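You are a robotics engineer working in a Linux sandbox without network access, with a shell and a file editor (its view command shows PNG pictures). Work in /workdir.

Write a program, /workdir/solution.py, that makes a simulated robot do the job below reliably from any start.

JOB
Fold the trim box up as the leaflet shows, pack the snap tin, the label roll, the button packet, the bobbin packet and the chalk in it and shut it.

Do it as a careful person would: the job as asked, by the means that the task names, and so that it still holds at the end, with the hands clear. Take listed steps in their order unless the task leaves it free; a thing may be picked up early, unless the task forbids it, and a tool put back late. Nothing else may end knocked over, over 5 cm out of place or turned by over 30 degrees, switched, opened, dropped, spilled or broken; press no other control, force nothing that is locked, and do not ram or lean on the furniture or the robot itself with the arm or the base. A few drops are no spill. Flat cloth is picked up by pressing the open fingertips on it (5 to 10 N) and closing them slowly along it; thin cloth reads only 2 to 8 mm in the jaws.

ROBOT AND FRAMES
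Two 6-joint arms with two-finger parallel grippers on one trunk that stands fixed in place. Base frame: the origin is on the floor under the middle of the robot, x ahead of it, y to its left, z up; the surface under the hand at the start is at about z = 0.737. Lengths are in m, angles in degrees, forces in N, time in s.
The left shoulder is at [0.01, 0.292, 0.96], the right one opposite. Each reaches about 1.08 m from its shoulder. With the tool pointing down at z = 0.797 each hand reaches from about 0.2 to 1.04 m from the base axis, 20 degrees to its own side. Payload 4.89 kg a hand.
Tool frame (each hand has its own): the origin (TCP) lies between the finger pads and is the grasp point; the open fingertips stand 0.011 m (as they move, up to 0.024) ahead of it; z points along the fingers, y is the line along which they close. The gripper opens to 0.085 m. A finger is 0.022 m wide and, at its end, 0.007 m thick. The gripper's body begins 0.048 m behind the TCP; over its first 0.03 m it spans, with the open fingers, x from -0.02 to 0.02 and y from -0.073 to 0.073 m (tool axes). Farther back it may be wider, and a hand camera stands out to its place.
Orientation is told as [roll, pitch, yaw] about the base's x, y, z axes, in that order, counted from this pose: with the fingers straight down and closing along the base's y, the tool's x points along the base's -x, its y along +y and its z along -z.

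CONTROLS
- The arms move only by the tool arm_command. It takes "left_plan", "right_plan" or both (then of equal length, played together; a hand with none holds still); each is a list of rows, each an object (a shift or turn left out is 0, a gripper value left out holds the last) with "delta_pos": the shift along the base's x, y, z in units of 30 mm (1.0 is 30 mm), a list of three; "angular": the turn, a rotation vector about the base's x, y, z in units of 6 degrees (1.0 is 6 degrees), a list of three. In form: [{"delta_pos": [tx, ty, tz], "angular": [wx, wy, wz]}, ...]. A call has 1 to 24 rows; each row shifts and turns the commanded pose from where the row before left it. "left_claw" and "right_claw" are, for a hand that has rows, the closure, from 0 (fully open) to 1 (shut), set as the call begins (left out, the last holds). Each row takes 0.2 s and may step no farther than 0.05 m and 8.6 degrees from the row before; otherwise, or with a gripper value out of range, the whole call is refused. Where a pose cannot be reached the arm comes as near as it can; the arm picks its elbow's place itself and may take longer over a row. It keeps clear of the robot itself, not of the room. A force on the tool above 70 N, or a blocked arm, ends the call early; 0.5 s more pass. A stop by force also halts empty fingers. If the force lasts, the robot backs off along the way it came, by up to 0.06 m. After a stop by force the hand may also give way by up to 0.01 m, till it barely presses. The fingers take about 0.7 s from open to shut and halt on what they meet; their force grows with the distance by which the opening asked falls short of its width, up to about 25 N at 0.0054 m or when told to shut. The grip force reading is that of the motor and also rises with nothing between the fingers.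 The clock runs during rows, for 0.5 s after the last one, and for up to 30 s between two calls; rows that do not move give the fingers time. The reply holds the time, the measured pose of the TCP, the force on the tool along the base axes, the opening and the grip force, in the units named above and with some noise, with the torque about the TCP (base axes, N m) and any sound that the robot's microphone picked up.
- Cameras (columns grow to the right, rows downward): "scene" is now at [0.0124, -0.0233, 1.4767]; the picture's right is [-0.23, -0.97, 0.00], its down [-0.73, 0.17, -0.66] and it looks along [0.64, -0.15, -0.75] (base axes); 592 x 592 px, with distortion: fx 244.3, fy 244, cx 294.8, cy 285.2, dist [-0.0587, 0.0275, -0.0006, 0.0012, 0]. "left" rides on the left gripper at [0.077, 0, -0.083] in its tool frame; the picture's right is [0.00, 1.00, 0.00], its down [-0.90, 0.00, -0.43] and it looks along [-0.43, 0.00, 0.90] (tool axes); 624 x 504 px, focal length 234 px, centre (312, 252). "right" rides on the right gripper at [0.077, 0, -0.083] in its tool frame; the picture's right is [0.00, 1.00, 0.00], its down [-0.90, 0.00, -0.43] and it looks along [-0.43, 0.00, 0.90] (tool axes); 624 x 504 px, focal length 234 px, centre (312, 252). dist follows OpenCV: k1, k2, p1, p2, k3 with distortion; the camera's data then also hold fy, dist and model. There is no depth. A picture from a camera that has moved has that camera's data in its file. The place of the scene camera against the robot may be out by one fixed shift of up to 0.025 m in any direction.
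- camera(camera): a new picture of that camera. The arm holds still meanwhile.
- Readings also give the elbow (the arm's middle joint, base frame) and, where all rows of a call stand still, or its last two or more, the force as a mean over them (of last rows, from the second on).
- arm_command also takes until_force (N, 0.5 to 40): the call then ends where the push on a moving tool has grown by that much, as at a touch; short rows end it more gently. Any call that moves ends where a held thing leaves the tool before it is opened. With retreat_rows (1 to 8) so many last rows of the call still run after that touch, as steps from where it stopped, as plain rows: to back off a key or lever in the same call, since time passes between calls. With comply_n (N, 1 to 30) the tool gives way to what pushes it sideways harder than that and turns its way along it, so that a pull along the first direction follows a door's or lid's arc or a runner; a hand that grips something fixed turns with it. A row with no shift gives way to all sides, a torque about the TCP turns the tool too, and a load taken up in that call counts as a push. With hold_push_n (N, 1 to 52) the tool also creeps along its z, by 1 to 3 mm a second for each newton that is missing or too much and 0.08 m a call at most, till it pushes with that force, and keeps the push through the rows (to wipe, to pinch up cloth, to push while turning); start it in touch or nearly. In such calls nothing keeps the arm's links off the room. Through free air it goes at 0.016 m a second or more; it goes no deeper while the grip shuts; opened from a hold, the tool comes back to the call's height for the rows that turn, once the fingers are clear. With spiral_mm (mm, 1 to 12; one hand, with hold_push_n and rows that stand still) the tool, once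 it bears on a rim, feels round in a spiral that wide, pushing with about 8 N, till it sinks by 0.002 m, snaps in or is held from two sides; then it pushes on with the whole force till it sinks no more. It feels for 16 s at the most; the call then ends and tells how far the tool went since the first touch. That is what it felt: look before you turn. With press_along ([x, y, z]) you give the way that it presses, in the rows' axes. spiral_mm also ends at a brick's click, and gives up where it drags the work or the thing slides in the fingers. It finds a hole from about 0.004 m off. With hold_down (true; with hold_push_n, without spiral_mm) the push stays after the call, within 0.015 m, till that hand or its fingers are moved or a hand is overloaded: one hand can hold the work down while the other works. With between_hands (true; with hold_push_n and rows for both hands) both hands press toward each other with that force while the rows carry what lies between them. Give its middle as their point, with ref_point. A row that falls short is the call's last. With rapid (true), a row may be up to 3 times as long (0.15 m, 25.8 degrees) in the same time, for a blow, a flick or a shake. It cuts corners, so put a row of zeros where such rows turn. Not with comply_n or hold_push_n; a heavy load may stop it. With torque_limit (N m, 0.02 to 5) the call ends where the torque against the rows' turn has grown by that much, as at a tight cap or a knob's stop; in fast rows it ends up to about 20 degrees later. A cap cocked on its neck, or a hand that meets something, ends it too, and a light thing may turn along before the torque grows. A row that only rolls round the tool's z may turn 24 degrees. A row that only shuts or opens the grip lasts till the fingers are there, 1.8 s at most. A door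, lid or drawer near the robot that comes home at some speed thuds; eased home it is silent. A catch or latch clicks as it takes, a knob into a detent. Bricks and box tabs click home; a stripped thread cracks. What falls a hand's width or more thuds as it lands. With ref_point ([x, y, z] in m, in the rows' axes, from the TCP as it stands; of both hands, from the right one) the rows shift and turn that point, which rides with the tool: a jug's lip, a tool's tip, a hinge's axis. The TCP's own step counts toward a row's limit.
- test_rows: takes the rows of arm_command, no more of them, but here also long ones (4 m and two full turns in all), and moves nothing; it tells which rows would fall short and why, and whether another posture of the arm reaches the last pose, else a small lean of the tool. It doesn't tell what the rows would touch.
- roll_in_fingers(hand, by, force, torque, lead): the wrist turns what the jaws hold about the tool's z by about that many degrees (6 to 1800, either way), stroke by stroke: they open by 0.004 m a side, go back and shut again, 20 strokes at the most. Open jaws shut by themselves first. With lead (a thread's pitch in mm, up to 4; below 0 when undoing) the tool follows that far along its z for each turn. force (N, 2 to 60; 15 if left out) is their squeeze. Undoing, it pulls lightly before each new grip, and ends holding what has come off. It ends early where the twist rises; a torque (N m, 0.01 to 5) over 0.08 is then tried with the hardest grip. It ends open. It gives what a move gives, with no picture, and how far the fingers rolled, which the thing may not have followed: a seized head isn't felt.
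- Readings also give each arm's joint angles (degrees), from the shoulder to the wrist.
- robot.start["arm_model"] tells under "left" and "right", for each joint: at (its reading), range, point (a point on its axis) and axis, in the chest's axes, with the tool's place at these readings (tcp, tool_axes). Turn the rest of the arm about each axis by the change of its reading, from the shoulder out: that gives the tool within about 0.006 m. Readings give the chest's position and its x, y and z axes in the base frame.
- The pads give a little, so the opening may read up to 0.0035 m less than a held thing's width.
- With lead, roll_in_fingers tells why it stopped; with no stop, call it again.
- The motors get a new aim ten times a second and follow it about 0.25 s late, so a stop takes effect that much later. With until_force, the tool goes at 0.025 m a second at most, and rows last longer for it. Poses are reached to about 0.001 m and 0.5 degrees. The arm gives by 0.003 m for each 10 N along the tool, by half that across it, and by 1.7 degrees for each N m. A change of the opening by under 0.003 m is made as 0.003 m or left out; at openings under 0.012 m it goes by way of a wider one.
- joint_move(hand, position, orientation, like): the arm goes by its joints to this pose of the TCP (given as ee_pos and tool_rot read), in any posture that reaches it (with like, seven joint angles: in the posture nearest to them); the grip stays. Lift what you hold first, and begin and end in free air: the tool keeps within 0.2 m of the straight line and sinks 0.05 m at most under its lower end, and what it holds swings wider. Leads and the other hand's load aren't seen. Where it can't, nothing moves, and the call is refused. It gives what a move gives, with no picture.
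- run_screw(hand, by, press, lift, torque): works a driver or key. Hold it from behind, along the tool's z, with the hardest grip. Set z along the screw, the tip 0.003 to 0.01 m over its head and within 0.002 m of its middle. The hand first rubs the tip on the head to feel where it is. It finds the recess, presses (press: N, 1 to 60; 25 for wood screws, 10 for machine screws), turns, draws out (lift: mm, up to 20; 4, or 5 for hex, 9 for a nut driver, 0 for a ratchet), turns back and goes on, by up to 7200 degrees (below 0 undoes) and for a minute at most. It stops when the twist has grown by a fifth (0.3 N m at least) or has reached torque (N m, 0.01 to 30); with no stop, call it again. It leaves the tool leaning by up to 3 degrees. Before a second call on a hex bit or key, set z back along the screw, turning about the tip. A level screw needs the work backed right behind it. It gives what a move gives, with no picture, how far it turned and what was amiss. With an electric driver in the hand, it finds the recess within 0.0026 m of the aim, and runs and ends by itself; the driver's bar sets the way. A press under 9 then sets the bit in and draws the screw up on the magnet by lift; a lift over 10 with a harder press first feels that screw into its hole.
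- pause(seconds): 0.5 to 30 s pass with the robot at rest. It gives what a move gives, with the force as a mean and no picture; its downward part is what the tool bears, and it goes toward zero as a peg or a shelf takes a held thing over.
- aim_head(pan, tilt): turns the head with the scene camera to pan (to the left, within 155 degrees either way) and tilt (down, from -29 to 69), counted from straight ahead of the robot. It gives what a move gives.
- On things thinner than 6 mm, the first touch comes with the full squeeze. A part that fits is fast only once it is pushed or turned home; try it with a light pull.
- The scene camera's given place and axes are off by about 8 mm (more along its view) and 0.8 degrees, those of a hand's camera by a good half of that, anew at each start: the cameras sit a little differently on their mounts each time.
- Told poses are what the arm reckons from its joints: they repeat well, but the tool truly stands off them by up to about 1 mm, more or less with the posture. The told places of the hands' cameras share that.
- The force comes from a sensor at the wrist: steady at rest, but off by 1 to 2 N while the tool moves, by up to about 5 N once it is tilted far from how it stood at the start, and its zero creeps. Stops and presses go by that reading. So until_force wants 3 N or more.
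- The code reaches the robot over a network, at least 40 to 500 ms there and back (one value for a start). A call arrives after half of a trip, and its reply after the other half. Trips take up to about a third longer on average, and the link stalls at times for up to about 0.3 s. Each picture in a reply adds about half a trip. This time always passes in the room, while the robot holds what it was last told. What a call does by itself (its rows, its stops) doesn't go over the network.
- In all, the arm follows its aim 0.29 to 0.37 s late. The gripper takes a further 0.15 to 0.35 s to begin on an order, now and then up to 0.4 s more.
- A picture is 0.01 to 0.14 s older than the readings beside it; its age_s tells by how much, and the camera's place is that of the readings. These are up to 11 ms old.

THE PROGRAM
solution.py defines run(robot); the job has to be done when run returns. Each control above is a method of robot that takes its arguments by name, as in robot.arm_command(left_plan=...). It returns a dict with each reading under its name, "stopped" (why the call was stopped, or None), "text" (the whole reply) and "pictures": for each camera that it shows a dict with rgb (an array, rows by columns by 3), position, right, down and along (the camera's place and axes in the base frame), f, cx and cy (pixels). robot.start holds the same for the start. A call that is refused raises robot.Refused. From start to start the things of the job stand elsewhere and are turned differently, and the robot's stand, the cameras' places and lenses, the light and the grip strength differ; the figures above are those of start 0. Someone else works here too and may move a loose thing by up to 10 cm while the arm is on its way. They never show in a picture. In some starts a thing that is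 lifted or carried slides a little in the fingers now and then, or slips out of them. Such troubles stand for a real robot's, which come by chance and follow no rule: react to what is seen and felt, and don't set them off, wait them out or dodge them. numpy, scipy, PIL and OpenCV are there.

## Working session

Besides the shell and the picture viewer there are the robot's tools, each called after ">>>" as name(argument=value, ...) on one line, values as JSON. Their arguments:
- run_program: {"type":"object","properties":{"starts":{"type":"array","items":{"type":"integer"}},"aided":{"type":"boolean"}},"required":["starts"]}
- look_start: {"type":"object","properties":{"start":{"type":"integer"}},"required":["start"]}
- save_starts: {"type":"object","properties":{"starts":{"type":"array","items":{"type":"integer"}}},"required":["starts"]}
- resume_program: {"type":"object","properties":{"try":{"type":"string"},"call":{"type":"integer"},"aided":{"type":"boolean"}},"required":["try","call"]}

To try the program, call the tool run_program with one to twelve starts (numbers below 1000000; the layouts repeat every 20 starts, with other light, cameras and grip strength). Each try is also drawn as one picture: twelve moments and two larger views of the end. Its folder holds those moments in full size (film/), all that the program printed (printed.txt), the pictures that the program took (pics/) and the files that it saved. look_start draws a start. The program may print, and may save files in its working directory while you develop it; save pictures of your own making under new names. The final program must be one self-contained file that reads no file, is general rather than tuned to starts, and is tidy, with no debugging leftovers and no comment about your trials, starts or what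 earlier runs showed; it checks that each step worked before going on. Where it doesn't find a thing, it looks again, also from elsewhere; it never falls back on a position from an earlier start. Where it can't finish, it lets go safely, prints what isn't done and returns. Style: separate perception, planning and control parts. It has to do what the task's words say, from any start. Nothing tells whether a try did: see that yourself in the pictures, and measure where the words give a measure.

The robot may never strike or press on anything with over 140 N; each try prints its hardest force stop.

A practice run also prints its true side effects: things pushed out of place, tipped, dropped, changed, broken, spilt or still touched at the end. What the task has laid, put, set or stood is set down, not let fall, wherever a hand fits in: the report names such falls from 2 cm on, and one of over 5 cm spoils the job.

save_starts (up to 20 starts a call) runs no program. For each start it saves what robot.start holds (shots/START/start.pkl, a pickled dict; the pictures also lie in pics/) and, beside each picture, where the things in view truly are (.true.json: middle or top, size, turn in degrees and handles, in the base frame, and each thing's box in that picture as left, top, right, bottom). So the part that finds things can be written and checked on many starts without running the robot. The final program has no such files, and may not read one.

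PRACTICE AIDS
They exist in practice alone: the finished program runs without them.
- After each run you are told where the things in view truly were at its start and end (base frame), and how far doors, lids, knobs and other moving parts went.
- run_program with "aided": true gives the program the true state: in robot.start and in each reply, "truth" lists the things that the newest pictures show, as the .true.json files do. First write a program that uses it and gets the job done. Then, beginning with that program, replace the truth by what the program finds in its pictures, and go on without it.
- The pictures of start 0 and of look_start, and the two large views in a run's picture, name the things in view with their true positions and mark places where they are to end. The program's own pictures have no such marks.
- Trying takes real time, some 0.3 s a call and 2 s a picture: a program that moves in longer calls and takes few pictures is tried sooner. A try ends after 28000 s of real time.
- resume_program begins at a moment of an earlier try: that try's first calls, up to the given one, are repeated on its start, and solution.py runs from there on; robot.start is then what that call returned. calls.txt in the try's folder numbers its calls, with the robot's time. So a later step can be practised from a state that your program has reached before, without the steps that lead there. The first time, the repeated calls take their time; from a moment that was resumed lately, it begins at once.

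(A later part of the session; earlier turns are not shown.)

View /workdir/pics/blank.png

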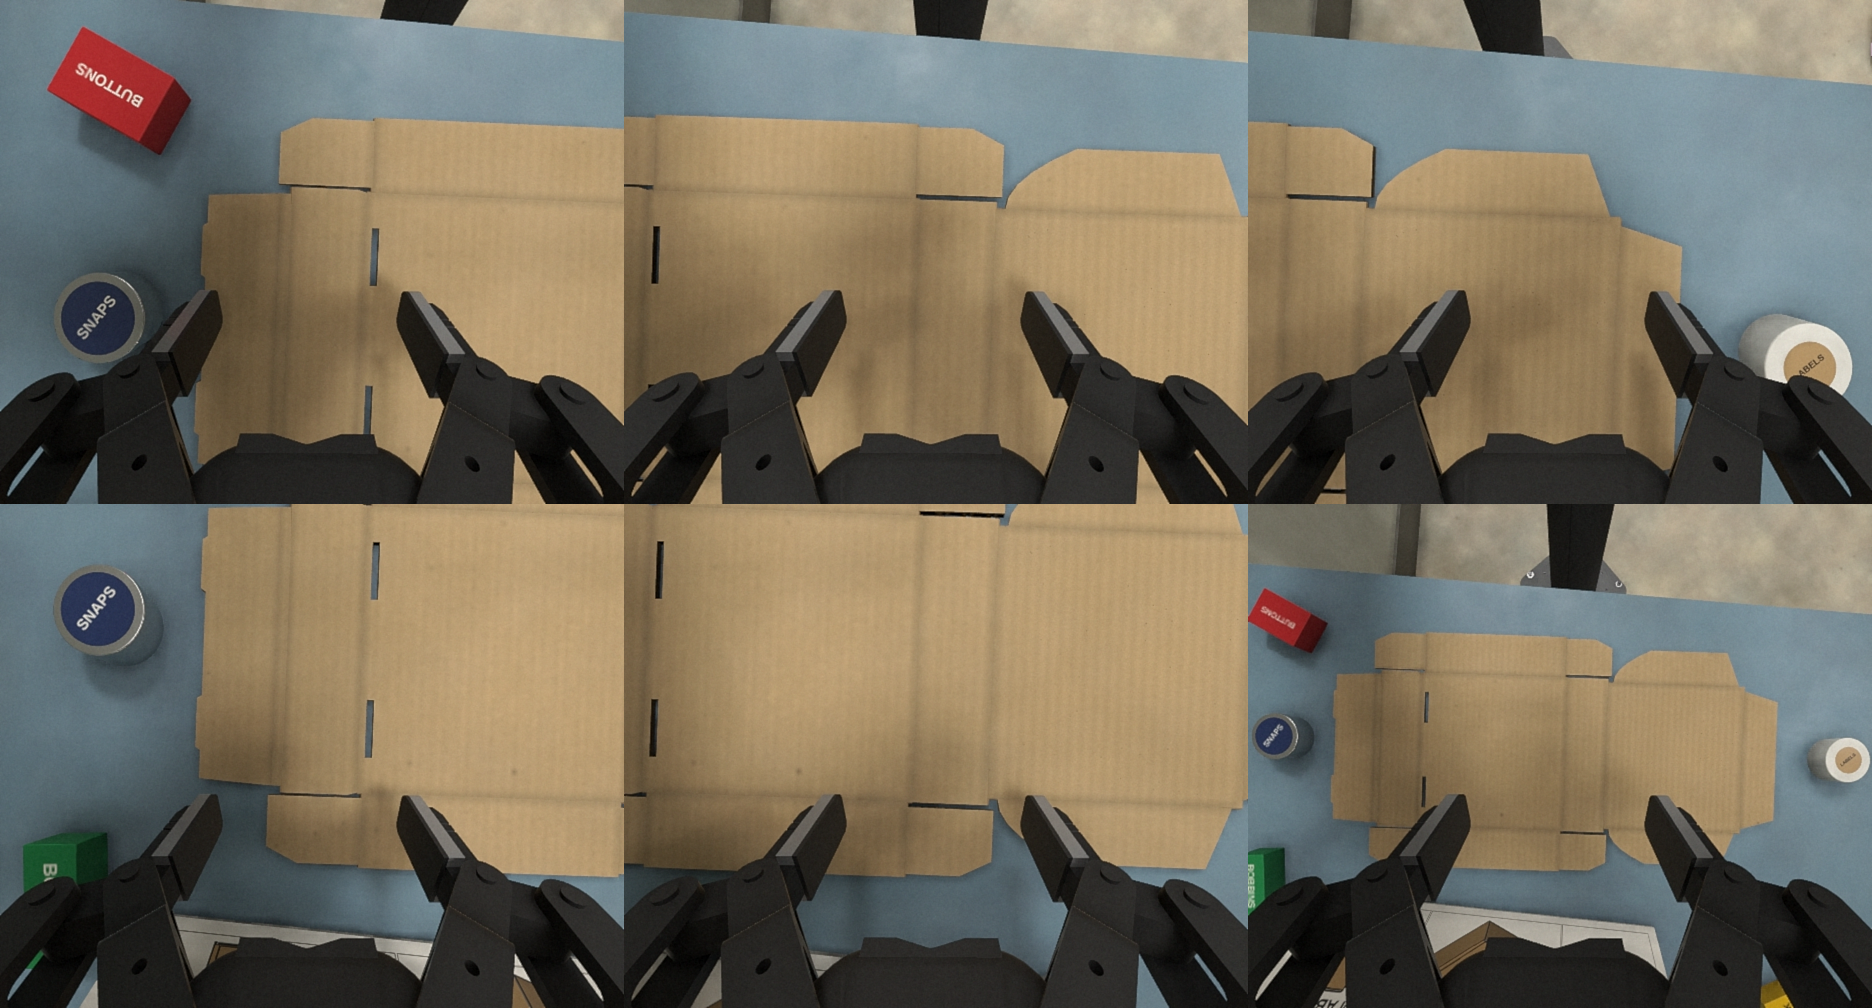

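View /workdir/pics/rect.png

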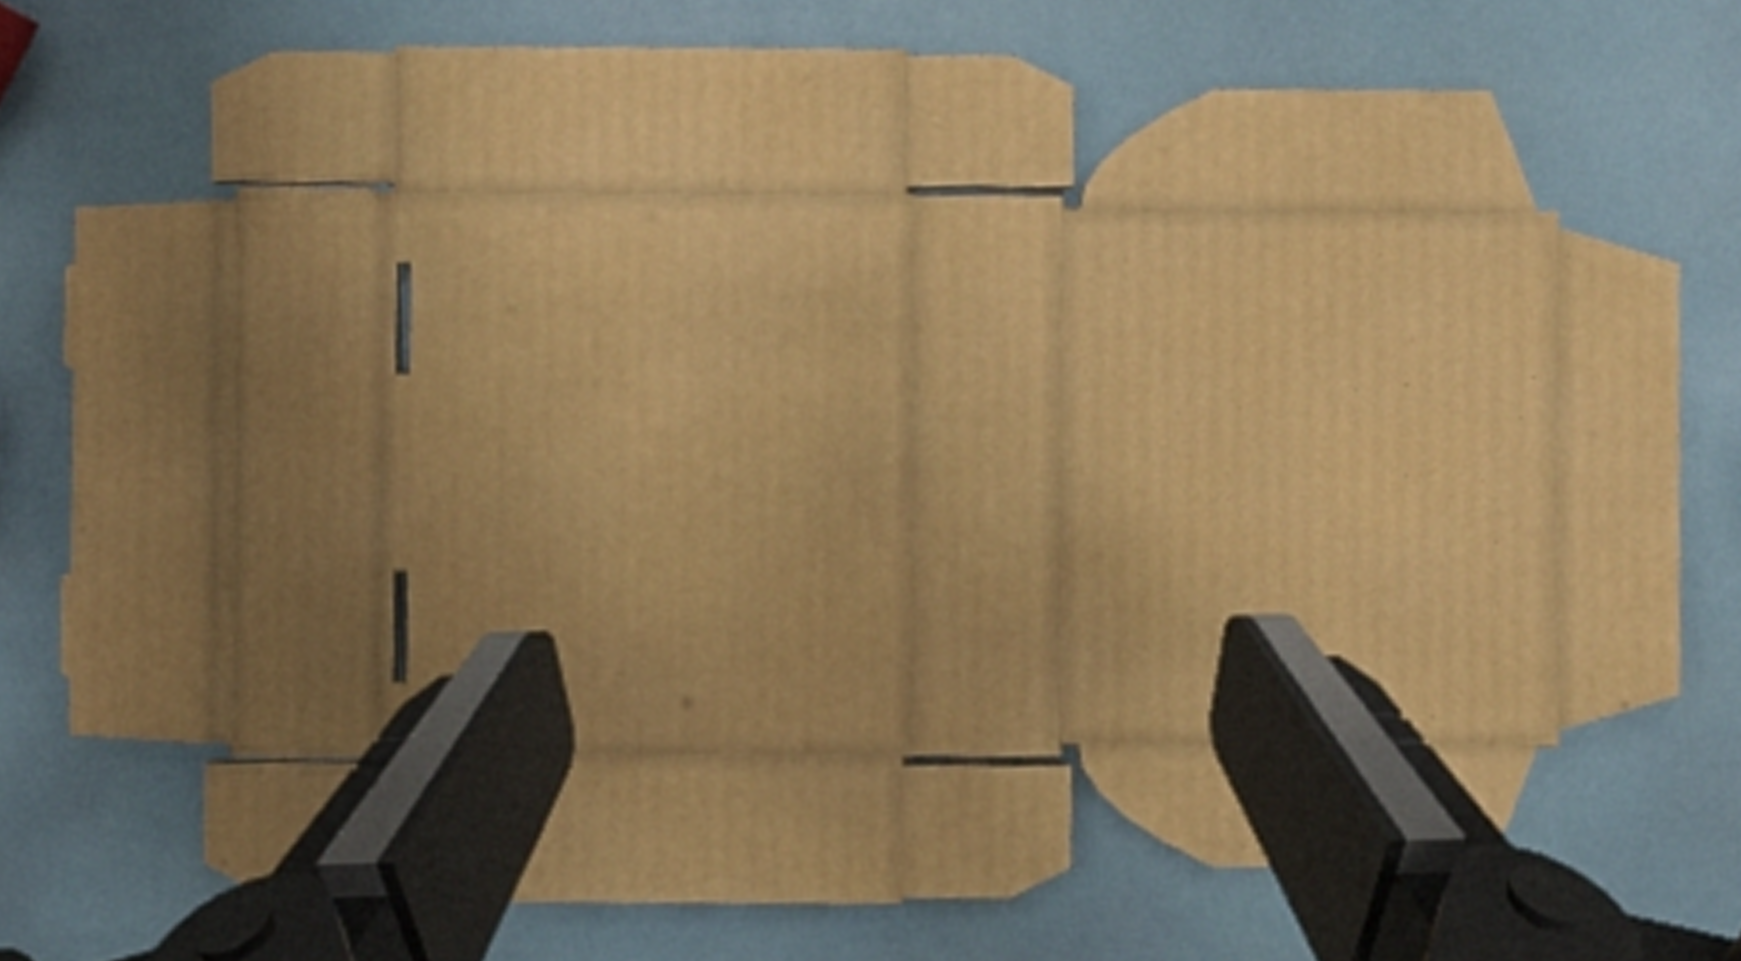

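```bash
cd /workdir && cat > dev/lib1.py <<'EOF'
import numpy as np, pickle, json, time
from scipy.spatial.transform import Rotation as Rot, Slerp
np.set_printoptions(precision=1,suppress=True,linewidth=200)
R0=np.diag([-1.,1,-1])
def rpy2R(r): return Rot.from_euler('xyz',r,degrees=True).as_matrix()@R0
def R2rpy(R): return Rot.from_matrix(R@R0).as_euler('xyz',degrees=True)
def rx(a): return Rot.from_euler('x',a,degrees=True).as_matrix()
def ry(a): return Rot.from_euler('y',a,degrees=True).as_matrix()
def rz(a): return Rot.from_euler('z',a,degrees=True).as_matrix()
def sind(a): return np.sin(np.radians(a))
def cosd(a): return np.cos(np.radians(a))
LOG=open('log.txt','w')
def log(*a): print(*a,file=LOG,flush=True)
class Bot:
    """poses are (fingertip point in mm, tool axes) in the box frame, z=0 on the table"""
    def __init__(s,robot):
        s.r=robot; s.last=robot.start; s.n=0
        s.tip={'left':24.,'right':24.}
        s.O=np.zeros(3); s.B=np.eye(3)
        s.cmd={}
        for h in ('left','right'): s.sync(h)
    def frame(s,c,yaw,z): s.O=np.array([c[0],c[1],z]); s.B=rz(yaw)
    def frame_truth(s,z=None):
        b=s.T()['trim box']; s.frame(b['centre'],b['yaw'],b['foot_top_z'][0] if z is None else z)
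    def T(s): return {t['name']:t for t in s.last.get('truth',[])}
    def raw(s,h): return np.array(s.last[h+'_ee_pos']),rpy2R(s.last[h+'_tool_rot'])
    def sync(s,h): s.cmd[h]=s.raw(h)
    def toB(s,h,p,R): return s.B.T@(p+R[:,2]*s.tip[h]/1000-s.O)*1000, s.B.T@R
    def toW(s,h,p,R):
        R=s.B@R
        return s.O+s.B@np.array(p,float)/1000-R[:,2]*s.tip[h]/1000,R
    def pose(s,h): return s.toB(h,*s.raw(h))
    def aim(s,h): return s.toB(h,*s.cmd[h])
    def F(s,h): return s.B.T@np.array(s.last[h+'_wrist_force'])
    def go(s,step=40,ang=8,claw={},**kw):
        ways={h:kw.pop(h) for h in ('left','right') if h in kw}
        ways={h:(w if isinstance(w,list) else [w]) for h,w in ways.items()}
        P={h:[s.cmd[h]] for h in ways}; cur={h:s.aim(h) for h in ways}
        for i in range(len(next(iter(ways.values())))):
            n=1; seg={}
            for h,w in ways.items():
                p,R=w[i]; p=np.array(p,float); R=cur[h][1] if R is None else R
                rv=Rot.from_matrix(R@cur[h][1].T).as_rotvec(degrees=True)
                n=int(max(n,np.ceil(np.linalg.norm(p-cur[h][0])/step-1e-6),np.ceil(np.linalg.norm(rv)/ang-1e-6)))
                seg[h]=(cur[h],p,rv); cur[h]=(p,R)
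            for h,((p0,Ra),p,rv) in seg.items():
                for k in range(1,n+1):
                    P[h].append(s.toW(h,p0+(p-p0)*k/n,Rot.from_rotvec(rv*k/n,degrees=True).as_matrix()@Ra))
        N=len(next(iter(P.values())))-1
        for a in range(0,N,24):
            arg={}
            for h in P:
                q=P[h][a:a+25]
                arg[h+'_plan']=[{'delta_pos':((v[0]-u[0])/0.03).tolist(),'angular':(Rot.from_matrix(v[1]@u[1].T).as_rotvec(degrees=True)/6).tolist()} for u,v in zip(q,q[1:])]
                if h in claw: arg[h+'_claw']=claw[h]
                s.cmd[h]=q[-1]
            s.last=s.r.arm_command(**arg,**kw); s.n+=1
            extra={k:v for k,v in s.last.items() if not k.startswith(('left','right','chest','head','truth','pictures','text','time_s','stopped'))}
            if extra: log('   extra',extra)
            if s.last['stopped'] or 'hold_push_n' in kw:
                if s.last['stopped']: log('   STOP',s.n,s.last['stopped'][:200])
                for h in P: s.sync(h)
                break
        return s.last
    def rel(s,h,d,**kw): return s.go(**{h:(s.aim(h)[0]+np.array(d,float),None)},**kw)
    def pic(s,c):
        r=s.r.camera(camera=c); s.n+=1
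        if 'truth' in r: s.last['truth']=r['truth']
        return r['pictures'][c]
    def angles(s):
        T=s.T(); o=''
        for n,t in T.items():
            if 'moves' in t and abs(t['now'])>=0.5: o+=' %s=%g'%(''.join(w[0] for w in n.split()[2:]),t['now'])
        if 'trim box' in T:
            b=T['trim box']; o+=' box%s y%g t%g'%(s.B.T@(np.array(b['centre'])-s.O)*1000,b['yaw'],b['tilt'])
        return o
    def say(s,tag,*hs):
        log(s.n,tag,*['%s p%s F%s w%.1f'%(h[0],s.pose(h)[0],s.F(h),s.last[h+'_gripper_width']*1000) for h in hs],s.angles())
EOF
cat > dev/e1.py <<'EOF'
def run(robot):
    b=Bot(robot); b.frame([0.625,-0.13],-1.85,0.750)
    L,Rr='left','right'
    RL=rx(-25)@rz(-90)@R0   # leaning to +y, camera on +y side
    RR=rx(0)@R0
    b.tip[L]=11
    b.go(left=([0,130,120],RL),right=([-165,-20,60],RR),claw={Rr:1}); b.say('up',L,Rr)
    b.go(right=([-165,-20,8],RR))
    b.rel(Rr,[0,0,-14],step=1,until_force=3); b.say('touch',Rr)
    log(b.last['text'])
    for i in range(3): b.rel(Rr,[0,0,0]); b.say('still',Rr)
    b.rel(Rr,[0,0,-2]); b.say('down2',Rr)
    for i in range(2): b.rel(Rr,[0,0,0]); b.say('still',Rr)
    for i in range(6): b.rel(Rr,[0,0,1]); b.say('up1',Rr)
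    b.go(left=([0,100,20],RL)); b.say('above',L)
    b.rel(L,[0,0,-20],step=1,until_force=3); b.say('touch',L)
    b.rel(L,[0,0,-3]); b.say('down3',L)
    b.rel(Rr,[0,0,1]); b.say('other',L,Rr)
    b.rel(Rr,[0,0,1]); b.say('other',L,Rr)
    b.pic('left'); b.pic('right'); b.pic('scene')
EOF
cat dev/lib1.py dev/e1.py > solution.py; python3 -c "import mujoco" ; python3 -c "import matplotlib"
```

```text
Traceback (most recent call last):
  File "<string>", line 1, in <module>
    import matplotlib
ModuleNotFoundError: No module named 'matplotlib'
```

>>> run_program(starts=[19], aided=true)

```text
start 19: the program ran to its end; ended at 27 s after 23 calls; force stops 0; side effects: kit box back is still touched; picture: runs/004_start19/film.png
truly, at the start (base frame, m): trim box middle [0.625, -0.13, 0.751], turned -2.0 degrees; snap tin middle [0.608, -0.37, 0.759], turned 141.0 degrees; trim box inside top [0.625, -0.128, 0.753], turned -2.0 degrees; label roll middle [0.634, 0.273, 0.76], turned 129.0 degrees; button packet middle [0.475, -0.363, 0.76], turned -119.0 degrees; bobbin packet middle [0.776, -0.394, 0.76], turned 1.0 degrees; chalk middle [0.928, 0.217, 0.758], turned -156.0 degrees; trim box left lid wing middle [0.527, 0.093, 0.751], turned to 0.0 degrees (shut 90.0, open 0.0); trim box lid middle [0.632, 0.086, 0.751], turned to 0.0 degrees (shut 90.0, open 0.0); trim box lid flap middle [0.635, 0.187, 0.751], turned to 0.0 degrees (shut 90.0, open 0.0); trim box left back ear middle [0.513, -0.016, 0.751], turned to 0.0 degrees (shut 90.0, open 0.0); trim box back wall middle [0.629, -0.019, 0.751], turned to -0.0 degrees (shut 90.0, open 0.0); trim box right lid wing middle [0.738, 0.086, 0.751], turned to 0.0 degrees (shut 90.0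, open 0.0); trim box left front ear middle [0.506, -0.239, 0.751], turned to -0.0 degrees (shut 90.0, open 0.0); trim box inner wall middle [0.62, -0.295, 0.751], turned to 0.0 degrees (shut 90.0, open 0.0); trim box wall top middle [0.621, -0.268, 0.751], turned to -0.0 degrees (shut 90.0, open 0.0)
truly, at the end (base frame, m): trim box middle [0.625, -0.13, 0.751], turned -2.0 degrees; snap tin middle [0.608, -0.37, 0.759], turned 141.0 degrees; trim box inside top [0.625, -0.128, 0.753], turned -2.0 degrees; label roll middle [0.634, 0.273, 0.76], turned 129.0 degrees; button packet middle [0.475, -0.363, 0.76], turned -119.0 degrees; bobbin packet middle [0.776, -0.394, 0.76], turned 1.0 degrees; chalk middle [0.928, 0.217, 0.758], turned -156.0 degrees; trim box back wall middle [0.629, -0.019, 0.751], turned to -0.0 degrees (shut 90.0, open 0.0); trim box left side middle [0.51, -0.126, 0.751], turned to 0.0 degrees (shut 90.0, open 0.0); trim box left front ear middle [0.506, -0.239, 0.751], turned to -0.0 degrees (shut 90.0, open 0.0); trim box lid middle [0.632, 0.086, 0.751], turned to 0.0 degrees (shut 90.0, open 0.0); trim box right back ear middle [0.744, -0.023, 0.751], turned to 0.0 degrees (shut 90.0, open 0.0); trim box left back ear middle [0.513, -0.016, 0.751], turned to 0.0 degrees (shut 90.0, open 0.0); trim box right side middle [0.741, -0.134, 0.751], turned to 0.0 degrees (shut 90.0, open 0.0); trim box right lid wing middle [0.738, 0.086, 0.751], turned to 0.0 degrees (shut 90.0, open 0.0); trim box left lid wing middle [0.527, 0.093, 0.751], turned to 0.0 degrees (shut 90.0, open 0.0)
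truly, parts that move: trim box left lid wing turns from 90 (shut) to 0 (open) degrees: 0 at the start, 0 to 0 on the way, 0 at the end; trim box lid turns from 90 (shut) to 0 (open) degrees: 0 at the start, 0 to 0 on the way, 0 at the end; trim box lid flap turns from 90 (shut) to 0 (open) degrees: 0 at the start, 0 to 0 on the way, 0 at the end; trim box left back ear turns from 90 (shut) to 0 (open) degrees: 0 at the start, 0 to 0 on the way, 0 at the end; trim box back wall turns from 90 (shut) to 0 (open) degrees: -0 at the start, -0 to -0 on the way, -0 at the end; trim box right lid wing turns from 90 (shut) to 0 (open) degrees: 0 at the start, 0 to 0 on the way, 0 at the end; trim box left front ear turns from 90 (shut) to 0 (open) degrees: -0 at the start, -0 to -0 on the way, -0 at the end; trim box inner wall turns from 90 (shut) to 0 (open) degrees: 0 at the start, 0 to 0 on the way, 0 at the end
```

```bash
cd /workdir; d=$(ls -d runs/* | tail -1); ls $d $d/pics; cat $d/log.txt
```

```text
runs/004_start19:
calls.txt
film
film.png
log.txt
pics
printed.txt
solution.py

runs/004_start19/pics:
000_left.json
000_left.png
000_right.json
000_right.png
000_scene.json
000_scene.png
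025_left.json
025_left.png
026_right.json
026_right.png
027_scene.json
027_scene.png
1 up l p[  0.1 130.  120. ] F[-0.   0.6  0.7] w85.1 r p[-165.4  -20.4   60.3] F[0.  0.  0.1] w0.0  box[0. 0. 1.] y-2 t0
   STOP 3 stopped in row 11 (right hand): the force on the tool changed by as much as was asked; the commanded pose now lies on the row's line, as far along as the tool got
3 touch r p[-164.4  -20.3   -0.4] F[0.1 0.  0.2] w0.0  box[0. 0. 1.] y-2 t0
time_s: 7.1
left_ee_pos: [0.6295, 0.0045, 0.8801]
left_tool_rot: [-0.2, -24.9, -91.7]
left_wrist_force: [0.2, 0.5, 0.3]
left_wrist_torque: [-0.04, 0.0, 0.03]
left_gripper_width: 0.0851
left_gripper_force: 0.0
left_joint angles: [16.8, 32.0, 0.0, 94.5, 133.1, 66.0, -73.4]
left_elbow: [0.273, 0.3479, 1.3208]
right_ee_pos: [0.46, -0.1449, 0.7736]
right_tool_rot: [-0.2, 0.0, -1.6]
right_wrist_force: [0.1, 0.0, 0.2]
right_wrist_torque: [0.01, 0.01, 0.03]
right_gripper_width: 0.0
right_gripper_force: 26.6
right_joint angles: [18.6, 22.8, 0.0, 126.1, 148.9, 90.2, 20.2]
right_elbow: [0.2141, -0.3609, 1.3519]
right joints allow a turn about the tool's z of: [150.0, -190.0]
chest position: [0.0001, 0.0001, 0.9599]
chest axes: [[1.0, 0.0, 0.0], [0.0, 1.0, 0.0], [0.0, 0.0, 1.0]]
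head pan, tilt: [-4.5, 42.2]
stopped in row 11 (right hand): the force on the tool changed by as much as was asked; the commanded pose now lies on the row's line, as far along as the tool got
4 still r p[-164.4  -20.3   -0.4] F[ 0.1 -0.1 -0.1] w0.0  box[0. 0. 1.] y-2 t0
5 still r p[-164.4  -20.3   -0.4] F[0.1 0.  0. ] w0.0  box[0. 0. 1.] y-2 t0
6 still r p[-164.4  -20.3   -0.4] F[0.  0.  0.1] w0.0  box[0. 0. 1.] y-2 t0
7 down2 r p[-164.4  -20.3   -0.4] F[-1.2 -1.   5.5] w0.0  box[0. 0. 1.] y-2 t0
8 still r p[-164.4  -20.3   -0.4] F[-1.2 -0.6  5.2] w0.0  box[0. 0. 1.] y-2 t0
9 still r p[-164.4  -20.3   -0.4] F[-1.3 -0.6  5.2] w0.0  box[0. 0. 1.] y-2 t0
10 up1 r p[-164.4  -20.3   -0.4] F[-0.5 -0.3  2.8] w0.0  box[0. 0. 1.] y-2 t0
11 up1 r p[-164.4  -20.3   -0.4] F[-0.1 -0.  -0.1] w0.0  box[0. 0. 1.] y-2 t0
12 up1 r p[-164.3  -20.7    0.8] F[ 0.1  0.2 -0.1] w0.0  box[0. 0. 1.] y-2 t0
13 up1 r p[-164.2  -20.4    1.7] F[ 0.2 -0.1 -0.1] w0.0  box[0. 0. 1.] y-2 t0
14 up1 r p[-164.3  -20.5    2.6] F[ 0.2  0.  -0.4] w0.0  box[0. 0. 1.] y-2 t0
15 up1 r p[-164.1  -20.6    3.7] F[-0.1 -0.1 -0.4] w0.0  box[0. 0. 1.] y-2 t0
16 above l p[ 0.8 99.3 20.3] F[0.6 1.  0.1] w85.1  box[0. 0. 1.] y-2 t0
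   STOP 17 stopped in row 16 (left hand): the force on the tool changed by as much as was asked; the commanded pose now lies on the row's line, as far along as the tool got
17 touch l p[ 0.6 99.5  7.1] F[0.2 1.  1.1] w85.1  box[0. 0. 1.] y-2 t0
18 down3 l p[ 0.6 99.5  6.8] F[-1.   0.9  6.4] w85.6  box[0. 0. 1.] y-2 t0
19 other l p[ 0.6 99.5  6.8] F[-1.   1.2  6.2] w85.6 r p[-164.6  -20.3    4.9] F[ 0.1  0.1 -0.1] w0.0  box[0. 0. 1.] y-2 t0
20 other l p[ 0.7 99.5  6.8] F[-1.1  1.1  6.3] w85.6 r p[-164.8  -20.4    5.9] F[-0.2  0.3 -0.3] w0.0  box[0. 0. 1.] y-2 t0
```

```bash
cd /workdir && cat > dev/e1.py <<'EOF'
def run(robot):
    b=Bot(robot); b.frame([0.625,-0.13],-1.85,0.7496)
    L,Rr='left','right'
    RL=rx(-25)@rz(-90)@R0   # leaning to +y, camera on +y side
    RR=rx(0)@R0
    b.tip[L]=11
    b.go(left=([30,100,120],RL),right=([-160,0,60],RR),claw={Rr:1}); b.say('up',L,Rr)
    b.go(right=([-160,0,8],RR),left=([30,70,15],RL))
    b.rel(L,[0,0,-20],step=1,until_force=3); b.say('touch',L)
    b.rel(L,[0,0,-9]); b.say('down',L)
    b.go(right=([-158,0,0.6],RR)); b.say('low',Rr)
    b.pic('right')
    b.rel(Rr,[12,0,0],step=1,until_force=3); b.say('edge',L,Rr)
    x0=b.pose(Rr)[0][0]
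    b.rel(Rr,[1,0,0]); b.say('edge+1',L,Rr)
    for a in (3,6,10,15,20,30,40):
        b.go(right=([x0+1+48*(1-cosd(a)),0,0.3+max(0,48*sind(a)-a*0.1)],RR),step=2); b.say('a%d'%a,L,Rr)
    b.pic('left'); b.pic('right'); b.say('pic')
    for x in (-125,-115,-105):
        b.go(right=([x,0,27],RR),step=4); b.say('x%d'%x,L,Rr)
    b.pic('left'); b.pic('right'); b.say('pic')
    b.go(right=([-160,0,27],RR),step=10); b.say('back',Rr)
    for i in range(4):
        b.last=robot.pause(seconds=[1,4,15,30][i]); b.say('wait')
    b.pic('right'); b.say('pic')
EOF
cat dev/lib1.py dev/e1.py > solution.py; cat > dev/last.sh <<'EOF'
#!/bin/bash
d=$(ls -d /workdir/runs/* | tail -1); echo $d; cat $d/log.txt | cut -c1-${1:-220}; ls $d/pics | grep png | tr '\n' ' '
EOF
chmod +x dev/last.sh
```

```text
(no output)
```

>>> run_program(starts=[19], aided=true)

```text
start 19: the program ran to its end; ended at 81 s after 28 calls; force stops 0; side effects: kit box is still touched; picture: runs/005_start19/film.png
truly, at the start (base frame, m): trim box middle [0.625, -0.13, 0.751], turned -2.0 degrees; snap tin middle [0.608, -0.37, 0.759], turned 141.0 degrees; trim box inside top [0.625, -0.128, 0.753], turned -2.0 degrees; label roll middle [0.634, 0.273, 0.76], turned 129.0 degrees; button packet middle [0.475, -0.363, 0.76], turned -119.0 degrees; bobbin packet middle [0.776, -0.394, 0.76], turned 1.0 degrees; chalk middle [0.928, 0.217, 0.758], turned -156.0 degrees; trim box left lid wing middle [0.527, 0.093, 0.751], turned to 0.0 degrees (shut 90.0, open 0.0); trim box lid middle [0.632, 0.086, 0.751], turned to 0.0 degrees (shut 90.0, open 0.0); trim box lid flap middle [0.635, 0.187, 0.751], turned to 0.0 degrees (shut 90.0, open 0.0); trim box left back ear middle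 [0.513, -0.016, 0.751], turned to 0.0 degrees (shut 90.0, open 0.0); trim box back wall middle [0.629, -0.019, 0.751], turned to -0.0 degrees (shut 90.0, open 0.0); trim box right lid wing middle [0.738, 0.086, 0.751], turned to 0.0 degrees (shut 90.0, open 0.0); trim box left front ear middle [0.506, -0.239, 0.751], turned to -0.0 degrees (shut 90.0, open 0.0); trim box inner wall middle [0.62, -0.295, 0.751], turned to 0.0 degrees (shut 90.0, open 0.0); trim box wall top middle [0.621, -0.268, 0.751], turned to -0.0 degrees (shut 90.0, open 0.0)
truly, at the end (base frame, m): trim box middle [0.627, -0.13, 0.751], turned -1.0 degrees; snap tin middle [0.608, -0.37, 0.759], turned 141.0 degrees; trim box inside top [0.627, -0.128, 0.753], turned -1.0 degrees; label roll middle [0.634, 0.273, 0.76], turned 129.0 degrees; button packet middle [0.475, -0.363, 0.76], turned -119.0 degrees; bobbin packet middle [0.776, -0.394, 0.76], turned 1.0 degrees; chalk middle [0.928, 0.217, 0.758], turned -156.0 degrees; trim box back wall middle [0.629, -0.019, 0.751], turned to 0.0 degrees (shut 90.0, open 0.0); trim box left side middle [0.511, -0.127, 0.751], turned to 0.7 degrees (shut 90.0, open 0.0); trim box right back ear middle [0.745, -0.023, 0.751], turned to 0.0 degrees (shut 90.0, open 0.0); trim box right side middle [0.742, -0.133, 0.751], turned to 0.0 degrees (shut 90.0, open 0.0); trim box left back ear middle [0.514, -0.017, 0.751], turned to 0.0 degrees (shut 90.0, open 0.0); trim box left front ear middle [0.508, -0.24, 0.751], turned to -0.0 degrees (shut 90.0, open 0.0); trim box lid middle [0.632, 0.086, 0.751], turned to -0.0 degrees (shut 90.0, open 0.0); trim box right lid wing middle [0.738, 0.087, 0.751], turned to 0.0 degrees (shut 90.0, open 0.0);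 trim box front wall middle [0.624, -0.241, 0.751], turned to -0.0 degrees (shut 90.0, open 0.0)
truly, parts that move: trim box left lid wing turns from 90 (shut) to 0 (open) degrees: 0 at the start, 0 to 0 on the way, 0 at the end; trim box lid turns from 90 (shut) to 0 (open) degrees: 0 at the start, 0 to 0 on the way, -0 at the end; trim box lid flap turns from 90 (shut) to 0 (open) degrees: 0 at the start, 0 to 0 on the way, 0 at the end; trim box left back ear turns from 90 (shut) to 0 (open) degrees: 0 at the start, 0 to 0 on the way, 0 at the end; trim box back wall turns from 90 (shut) to 0 (open) degrees: -0 at the start, -0 to -0 on the way, 0 at the end; trim box right lid wing turns from 90 (shut) to 0 (open) degrees: 0 at the start, 0 to 0 on the way, 0 at the end; trim box left front ear turns from 90 (shut) to 0 (open) degrees: -0 at the start, -0 to -0 on the way, -0 at the end; trim box inner wall turns from 90 (shut) to 0 (open) degrees: 0 at the start, 0 to 0 on the way, 0 at the end
```

```bash
/workdir/dev/last.sh
```

```text
/workdir/runs/005_start19
1 up l p[ 29.5  99.8 120.5] F[-0.   0.6  0.4] w85.1 r p[-160.2    0.3   60.4] F[0.1 0.2 0.4] w0.0  box[0.  0.  1.4] y-2 t0
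   STOP 3 stopped in row 11 (left hand): the force on the tool changed by as much as was asked; the commanded pose now lies on the row's line, as far along as the tool got
3 touch l p[30.1 70.2  7.5] F[0.5 0.2 0.6] w85.1  box[0.  0.  1.4] y-2 t0
4 down l p[30.3 70.1  7. ] F[-3.9  1.4 17.8] w85.6  box[0.  0.  1.4] y-2 t0
5 low r p[-158.     0.2    1.9] F[-0.3  0.3  0.3] w0.0  box[0.  0.  1.4] y-2 t0
   STOP 7 stopped in row 11 (right hand): the force on the tool changed by as much as was asked; the commanded pose now lies on the row's line, as far along as the tool got
7 edge l p[30.8 70.3  7.4] F[1.5 0.7 1.4] w85.1 r p[-149.4    0.     1.2] F[ 0.2 -0.1 -0.2] w0.0  box[1.  0.  1.4] y-2 t0
8 edge+1 l p[30.7 70.2  7.4] F[1.1 0.  2.1] w85.1 r p[-149.    -0.1    1.1] F[-1.4 -0.  -0.1] w0.0  box[1.  0.  1.4] y-2 t0
9 a3 l p[30.8 70.2  7.3] F[1.1 0.1 2.6] w85.1 r p[-148.9    0.     2.4] F[-0.1  0.1 -0.3] w0.0  ls=0.5 box[1.  0.  1.4] y-2 t0
10 a6 l p[30.9 70.2  7.3] F[1.1 0.1 2.4] w85.1 r p[-147.9   -0.1    4.6] F[-0.3  0.3  0. ] w0.0  ls=0.7 box[2.  0.1 1.4] y-1 t0
11 a10 l p[30.9 70.2  7.3] F[1.4 0.1 2.8] w85.1 r p[-148.1   -0.1    7.7] F[-0.   0.6 -0.4] w0.0  ls=0.7 box[2.  0.1 1.4] y-1 t0
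12 a15 l p[30.8 70.2  7.3] F[ 1.6 -0.   2.7] w85.1 r p[-146.6    0.9   11.4] F[-0.2  0.4 -0.3] w0.0  ls=0.7 box[2.  0.1 1.4] y-1 t0
13 a20 l p[30.8 70.3  7.3] F[1.4 0.2 3. ] w85.1 r p[-145.6    0.6   14.8] F[-0.2  0.5 -0.2] w0.0  ls=0.7 box[2.  0.1 1.4] y-1 t0
14 a30 l p[30.8 70.3  7.3] F[1.1 0.1 2.9] w85.1 r p[-141.6    0.6   21.1] F[-0.4  0.2 -0.4] w0.0  ls=0.7 box[2.  0.1 1.4] y-1 t0
15 a40 l p[30.8 70.3  7.3] F[0.8 0.1 3. ] w85.1 r p[-137.     1.2   26.9] F[ 0.1  0.  -0.3] w0.0  ls=0.7 box[2.  0.1 1.4] y-1 t0
17 pic  ls=0.7 box[2.  0.1 1.4] y-1 t0
18 x-125 l p[30.8 70.3  7.3] F[0.9 0.  3.2] w85.1 r p[-125.5    0.4   27.1] F[-0.5  0.4 -0.2] w0.0  ls=0.7 box[2.  0.1 1.4] y-1 t0
19 x-115 l p[30.8 70.3  7.3] F[ 1.1 -0.1  3.2] w85.1 r p[-115.4    1.1   27.8] F[-0.1  0.4  0.1] w0.0  ls=0.7 box[2.  0.1 1.4] y-1 t0
20 x-105 l p[30.8 70.3  7.3] F[1.1 0.1 2.8] w85.1 r p[-105.3    0.7   27.4] F[-0.4  0.3 -0.1] w0.0  ls=0.7 box[2.  0.1 1.4] y-1 t0
22 pic  ls=0.7 box[2.  0.1 1.4] y-1 t0
23 back r p[-160.2    0.9   27.6] F[0.3 0.3 0.2] w0.0  ls=0.7 box[2.  0.1 1.4] y-1 t0
23 wait  ls=0.7 box[2.  0.1 1.4] y-1 t0
23 wait  ls=0.7 box[2.  0.1 1.4] y-1 t0
23 wait  ls=0.7 box[2.  0.1 1.4] y-1 t0
23 wait  ls=0.7 box[2.  0.1 1.4] y-1 t0
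24 pic  ls=0.7 box[2.  0.1 1.4] y-1 t0
000_left.png 000_right.png 000_scene.png 007_right.png 019_left.png 020_right.png 025_left.png 026_right.png 035_right.png 
```

```bash
cd /workdir && cat > dev/e1.py <<'EOF'
def run(robot):
    b=Bot(robot); b.frame([0.625,-0.13],-1.85,0.7496)
    L,Rr='left','right'
    RL=rx(-25)@rz(-90)@R0   # leaning to +y, camera on +y side
    RR=rx(0)@R0
    b.tip[L]=11
    b.go(left=([30,100,120],RL),right=([-160,0,60],RR),claw={Rr:1}); b.say('up',L,Rr)
    b.go(right=([-160,0,8],RR),left=([30,60,10],RL))
    b.go(left=[b.aim(L)]*4,hold_push_n=25,hold_down=True,press_along=[0,0,-1]); b.say('down',L); log(b.last['text'].split('\n')[-1])
    b.go(right=([-158,0,-0.5],RR)); b.say('low',Rr)
    b.pic('right')
    b.rel(Rr,[12,0,0],step=1,until_force=4); b.say('edge',L,Rr)
    x0=b.pose(Rr)[0][0]
    b.rel(Rr,[1.5,0,0]); b.say('edge+1',L,Rr)
    for a in (3,6,10,15,20,30,40):
        b.go(right=([x0+1.5+48*(1-cosd(a)),0,0.3+max(0,48*sind(a)-a*0.1)],RR),step=2); b.say('a%d'%a,L,Rr)
    b.pic('left'); b.pic('right'); b.say('pic')
    for x in (-125,-115,-105):
        b.go(right=([x,0,27],RR),step=4); b.say('x%d'%x,L,Rr)
    b.pic('left'); b.pic('right'); b.say('pic')
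    b.go(right=([-160,0,27],RR),step=10); b.say('back',Rr)
    for i in range(4):
        b.last=robot.pause(seconds=[1,4,15,30][i]); b.say('wait')
    b.pic('right'); b.say('pic')
EOF
cat dev/lib1.py dev/e1.py > solution.py
```

```text
(no output)
```

>>> run_program(starts=[19], aided=true)

```text
start 19: the program ran to its end; ended at 79 s after 27 calls; force stops 0; side effects: kit box is still touched; picture: runs/006_start19/film.png
truly, at the start (base frame, m): trim box middle [0.625, -0.13, 0.751], turned -2.0 degrees; snap tin middle [0.608, -0.37, 0.759], turned 141.0 degrees; trim box inside top [0.625, -0.128, 0.753], turned -2.0 degrees; label roll middle [0.634, 0.273, 0.76], turned 129.0 degrees; button packet middle [0.475, -0.363, 0.76], turned -119.0 degrees; bobbin packet middle [0.776, -0.394, 0.76], turned 1.0 degrees; chalk middle [0.928, 0.217, 0.758], turned -156.0 degrees; trim box left lid wing middle [0.527, 0.093, 0.751], turned to 0.0 degrees (shut 90.0, open 0.0); trim box lid middle [0.632, 0.086, 0.751], turned to 0.0 degrees (shut 90.0, open 0.0); trim box lid flap middle [0.635, 0.187, 0.751], turned to 0.0 degrees (shut 90.0, open 0.0); trim box left back ear middle [0.513, -0.016, 0.751], turned to 0.0 degrees (shut 90.0, open 0.0); trim box back wall middle [0.629, -0.019, 0.751], turned to -0.0 degrees (shut 90.0, open 0.0); trim box right lid wing middle [0.738, 0.086, 0.751], turned to 0.0 degrees (shut 90.0, open 0.0); trim box left front ear middle [0.506, -0.239, 0.751], turned to -0.0 degrees (shut 90.0, open 0.0); trim box inner wall middle [0.62, -0.295, 0.751], turned to 0.0 degrees (shut 90.0, open 0.0); trim box wall top middle [0.621, -0.268, 0.751], turned to -0.0 degrees (shut 90.0, open 0.0)
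truly, at the end (base frame, m): trim box middle [0.627, -0.13, 0.751], turned -2.0 degrees; snap tin middle [0.608, -0.37, 0.759], turned 141.0 degrees; trim box inside top [0.627, -0.128, 0.753], turned -2.0 degrees; label roll middle [0.634, 0.273, 0.76], turned 129.0 degrees; button packet middle [0.475, -0.363, 0.76], turned -119.0 degrees; bobbin packet middle [0.776, -0.394, 0.76], turned 1.0 degrees; chalk middle [0.928, 0.217, 0.758], turned -156.0 degrees; trim box back wall middle [0.631, -0.019, 0.751], turned to 0.0 degrees (shut 90.0, open 0.0); trim box left side middle [0.511, -0.126, 0.752], turned to 1.3 degrees (shut 90.0, open 0.0); trim box right back ear middle [0.746, -0.024, 0.751], turned to 0.0 degrees (shut 90.0, open 0.0); trim box right side middle [0.742, -0.134, 0.751], turned to 0.0 degrees (shut 90.0, open 0.0); trim box left back ear middle [0.515, -0.016, 0.752], turned to 0.0 degrees (shut 90.0, open 0.0); trim box left front ear middle [0.508, -0.239, 0.752], turned to -0.0 degrees (shut 90.0, open 0.0); trim box lid middle [0.634, 0.086, 0.751], turned to -0.0 degrees (shut 90.0, open 0.0); trim box right lid wing middle [0.74, 0.085, 0.751], turned to 0.0 degrees (shut 90.0, open 0.0); trim box front wall middle [0.623, -0.241, 0.751], turned to -0.0 degrees (shut 90.0, open 0.0)
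truly, parts that move: trim box left lid wing turns from 90 (shut) to 0 (open) degrees: 0 at the start, 0 to 0 on the way, 0 at the end; trim box lid turns from 90 (shut) to 0 (open) degrees: 0 at the start, 0 to 0 on the way, -0 at the end; trim box lid flap turns from 90 (shut) to 0 (open) degrees: 0 at the start, 0 to 0 on the way, 0 at the end; trim box left back ear turns from 90 (shut) to 0 (open) degrees: 0 at the start, 0 to 0 on the way, 0 at the end; trim box back wall turns from 90 (shut) to 0 (open) degrees: -0 at the start, -0 to -0 on the way, 0 at the end; trim box right lid wing turns from 90 (shut) to 0 (open) degrees: 0 at the start, 0 to 0 on the way, 0 at the end; trim box left front ear turns from 90 (shut) to 0 (open) degrees: -0 at the start, -0 to -0 on the way, -0 at the end; trim box inner wall turns from 90 (shut) to 0 (open) degrees: 0 at the start, 0 to 0 on the way, 0 at the end
```

```bash
/workdir/dev/last.sh
```

```text
/workdir/runs/006_start19
1 up l p[ 30.   99.5 120.3] F[0.1 0.6 0.7] w85.1 r p[-159.8    0.5   60.4] F[-0.1 -0.   0.1] w0.0  box[0.  0.  1.4] y-2 t0
3 down l p[30.6 60.2  6.8] F[-5.3  2.2 25.2] w85.6  box[0.  0.  1.4] y-2 t0
head pan, tilt: [-4.5, 42.2]
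4 low r p[-157.7    0.2    0.4] F[ 0.1  0.2 -0.1] w0.0  box[0.  0.  1.4] y-2 t0
   STOP 6 stopped in row 10 (right hand): the force on the tool changed by as much as was asked; the commanded pose now lies on the row's line, as far along as the tool got
6 edge l p[31.  60.1  6.8] F[-4.4  1.8 24.9] w85.6 r p[-151.    -0.2    0.1] F[-0.1  0.3 -0.3] w0.0  box[1.  0.  1.4] y-2 t0
7 edge+1 l p[31.  60.1  6.8] F[-4.1  1.7 25. ] w85.6 r p[-149.8   -0.1    0.7] F[-1.2  0.6  0.2] w0.0  box[1.  0.  1.4] y-2 t0
8 a3 l p[31.1 60.   6.8] F[-3.6  1.7 24.6] w85.6 r p[-149.7    0.9    3. ] F[-2.4  0.1 -0.2] w0.0  ls=1.2 box[1.  0.  1.4] y-2 t0
9 a6 l p[31.4 60.2  6.6] F[-3.3  1.5 25.2] w85.6 r p[-148.6    0.4    4.9] F[ 0.3  0.1 -0.2] w0.0  ls=1.3 box[1.  0.  1.4] y-2 t0
10 a10 l p[31.4 60.2  6.6] F[-3.1  1.4 24.7] w85.6 r p[-148.5    0.5    7.5] F[-0.2 -0.  -0.5] w0.0  ls=1.3 box[1.  0.  1.4] y-2 t0
11 a15 l p[31.5 60.2  6.6] F[-3.   1.6 24.8] w85.6 r p[-147.3    0.4   11.2] F[-0.5  0.1 -0.5] w0.0  ls=1.3 box[1.  0.  1.4] y-2 t0
12 a20 l p[31.5 60.2  6.6] F[-2.9  1.5 24.7] w85.6 r p[-146.2    0.6   14.9] F[ 0.1  0.2 -0.6] w0.0  ls=1.3 box[1.  0.  1.4] y-2 t0
13 a30 l p[31.6 60.2  6.6] F[-2.4  1.4 24.6] w85.6 r p[-142.5    0.2   21.1] F[ 0.   0.  -0.2] w0.0  ls=1.3 box[1.  0.  1.4] y-2 t0
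14 a40 l p[31.6 60.2  6.6] F[-2.3  1.4 24.5] w85.6 r p[-137.9    0.9   27.2] F[-0.2  0.3 -0.4] w0.0  ls=1.3 box[1.  0.  1.4] y-2 t0
16 pic  ls=1.3 box[1.  0.  1.4] y-2 t0
17 x-125 l p[31.7 60.2  6.6] F[-2.2  0.8 24.6] w85.6 r p[-124.7    1.4   27.1] F[-0.3  0.2 -0.2] w0.0  ls=1.3 box[1.  0.  1.4] y-2 t0
18 x-115 l p[31.7 60.2  6.6] F[-2.   1.2 24.9] w85.6 r p[-114.5    0.9   27.1] F[-0.4  0.3 -0.2] w0.0  ls=1.3 box[1.  0.  1.4] y-2 t0
19 x-105 l p[31.8 60.2  6.6] F[-1.9  1.1 25.1] w85.6 r p[-105.3    0.4   27.6] F[-0.2  0.3  0. ] w0.0  ls=1.3 box[1.  0.  1.4] y-2 t0
21 pic  ls=1.3 box[1.  0.  1.4] y-2 t0
22 back r p[-160.3    1.    27.4] F[ 0.1  0.5 -0.1] w0.0  ls=1.3 box[1.  0.  1.4] y-2 t0
22 wait  ls=1.3 box[1.  0.  1.4] y-2 t0
22 wait  ls=1.3 box[1.  0.  1.4] y-2 t0
22 wait  ls=1.3 box[2.  0.1 1.4] y-2 t0
22 wait  ls=1.3 box[2.  0.1 1.4] y-2 t0
23 pic  ls=1.3 box[2.  0.1 1.4] y-2 t0
000_left.png 000_right.png 000_scene.png 006_right.png 018_left.png 019_right.png 024_left.png 025_right.png 034_right.png 
```

```bash
cd /workdir && cat > dev/e1.py <<'EOF'
def run(robot):
    b=Bot(robot); b.frame([0.625,-0.13],-1.85,0.7496)
    L,Rr='left','right'
    RL=rx(-25)@rz(-90)@R0   # leaning to +y, camera on +y side
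    RR=rx(0)@R0
    b.tip[L]=11
    b.go(left=([30,100,120],RL),right=([-160,0,60],RR),claw={Rr:1}); b.say('up',L,Rr)
    b.go(right=([-160,0,8],RR),left=([30,60,10],RL))
    b.go(left=[b.aim(L)]*4,hold_push_n=35,hold_down=True,press_along=[0,0,-1]); b.say('down',L)
    b.pic('right')
    for pre in (3,4.5,6):
        b.go(right=[([-158,0,20],RR),([-158,0,-1],RR)]); b.say('low',Rr)
        b.rel(Rr,[12,0,0],step=1,until_force=4); b.say('edge',Rr)
        x0=b.pose(Rr)[0][0]
        b.go(right=([x0+pre,0,-0.5],RR)); b.say('edge+',L,Rr)
        for a in (3,6,10,15,20,30,40):
            b.go(right=([x0+pre+48*(1-cosd(a)),0,-0.5+max(0,48*sind(a)-a*0.1)],RR),step=2); b.say('a%d'%a,Rr)
            if a>=10 and b.T()['trim box left side']['now']<a/2: break
        else: break
    b.pic('left'); b.pic('right'); b.say('pic')
    for x in (-125,-115,-105,-95,-85,-75,-65):
        z=27 if x<-100 else 33 if x<-80 else 27
        b.go(right=([x,0,z],RR),step=5); b.say('x%d'%x,Rr)
        b.go(right=([x-40,0,z],RR),step=10); b.say('   back')
    b.pic('left'); b.pic('right'); b.say('pic')
    b.go(right=([-160,0,27],RR),step=10); b.say('back',Rr)
    for i in range(4):
        b.last=robot.pause(seconds=[1,4,15,30][i]); b.say('wait')
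    b.pic('right'); b.say('pic')
EOF
cat dev/lib1.py dev/e1.py > solution.py
```

```text
(no output)
```

>>> run_program(starts=[19], aided=true)

```text
start 19: the program ran to its end; ended at 113 s after 46 calls; force stops 0; side effects: kit box is still touched; picture: runs/007_start19/film.png
truly, at the start (base frame, m): trim box middle [0.625, -0.13, 0.751], turned -2.0 degrees; snap tin middle [0.608, -0.37, 0.759], turned 141.0 degrees; trim box inside top [0.625, -0.128, 0.753], turned -2.0 degrees; label roll middle [0.634, 0.273, 0.76], turned 129.0 degrees; button packet middle [0.475, -0.363, 0.76], turned -119.0 degrees; bobbin packet middle [0.776, -0.394, 0.76], turned 1.0 degrees; chalk middle [0.928, 0.217, 0.758], turned -156.0 degrees; trim box left lid wing middle [0.527, 0.093, 0.751], turned to 0.0 degrees (shut 90.0, open 0.0); trim box lid middle [0.632, 0.086, 0.751], turned to 0.0 degrees (shut 90.0, open 0.0); trim box lid flap middle [0.635, 0.187, 0.751], turned to 0.0 degrees (shut 90.0, open 0.0); trim box left back ear middle [0.513, -0.016, 0.751], turned to 0.0 degrees (shut 90.0, open 0.0); trim box back wall middle [0.629, -0.019, 0.751], turned to -0.0 degrees (shut 90.0, open 0.0); trim box right lid wing middle [0.738, 0.086, 0.751], turned to 0.0 degrees (shut 90.0, open 0.0); trim box left front ear middle [0.506, -0.239, 0.751], turned to -0.0 degrees (shut 90.0, open 0.0); trim box inner wall middle [0.62, -0.295, 0.751], turned to 0.0 degrees (shut 90.0, open 0.0); trim box wall top middle [0.621, -0.268, 0.751], turned to -0.0 degrees (shut 90.0, open 0.0)
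truly, at the end (base frame, m): trim box middle [0.627, -0.13, 0.751], turned -2.0 degrees; snap tin middle [0.608, -0.37, 0.759], turned 141.0 degrees; trim box inside top [0.628, -0.128, 0.753], turned -2.0 degrees; label roll middle [0.634, 0.273, 0.76], turned 129.0 degrees; button packet middle [0.475, -0.363, 0.76], turned -119.0 degrees; bobbin packet middle [0.776, -0.394, 0.76], turned 1.0 degrees; chalk middle [0.928, 0.217, 0.758], turned -156.0 degrees; trim box back wall middle [0.632, -0.019, 0.751], turned to 0.0 degrees (shut 90.0, open 0.0); trim box left side middle [0.512, -0.126, 0.751], turned to 0.0 degrees (shut 90.0, open 0.0); trim box right back ear middle [0.747, -0.024, 0.751], turned to 0.0 degrees (shut 90.0, open 0.0); trim box right side middle [0.743, -0.134, 0.751], turned to 0.0 degrees (shut 90.0, open 0.0); trim box left front ear middle [0.508, -0.238, 0.751], turned to -0.0 degrees (shut 90.0, open 0.0); trim box left back ear middle [0.516, -0.016, 0.751], turned to 0.0 degrees (shut 90.0, open 0.0); trim box lid middle [0.635, 0.086, 0.751], turned to -0.0 degrees (shut 90.0, open 0.0); trim box right lid wing middle [0.741, 0.085, 0.751], turned to 0.0 degrees (shut 90.0, open 0.0); trim box front wall middle [0.623, -0.241, 0.751], turned to -0.0 degrees (shut 90.0, open 0.0)
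truly, parts that move: trim box left lid wing turns from 90 (shut) to 0 (open) degrees: 0 at the start, 0 to 0 on the way, 0 at the end; trim box lid turns from 90 (shut) to 0 (open) degrees: 0 at the start, 0 to 0 on the way, -0 at the end; trim box lid flap turns from 90 (shut) to 0 (open) degrees: 0 at the start, 0 to 0 on the way, 0 at the end; trim box left back ear turns from 90 (shut) to 0 (open) degrees: 0 at the start, 0 to 0 on the way, 0 at the end; trim box back wall turns from 90 (shut) to 0 (open) degrees: -0 at the start, -0 to -0 on the way, 0 at the end; trim box right lid wing turns from 90 (shut) to 0 (open) degrees: 0 at the start, 0 to 0 on the way, 0 at the end; trim box left front ear turns from 90 (shut) to 0 (open) degrees: -0 at the start, -0 to -0 on the way, -0 at the end; trim box inner wall turns from 90 (shut) to 0 (open) degrees: 0 at the start, 0 to 0 on the way, 0 at the end
```

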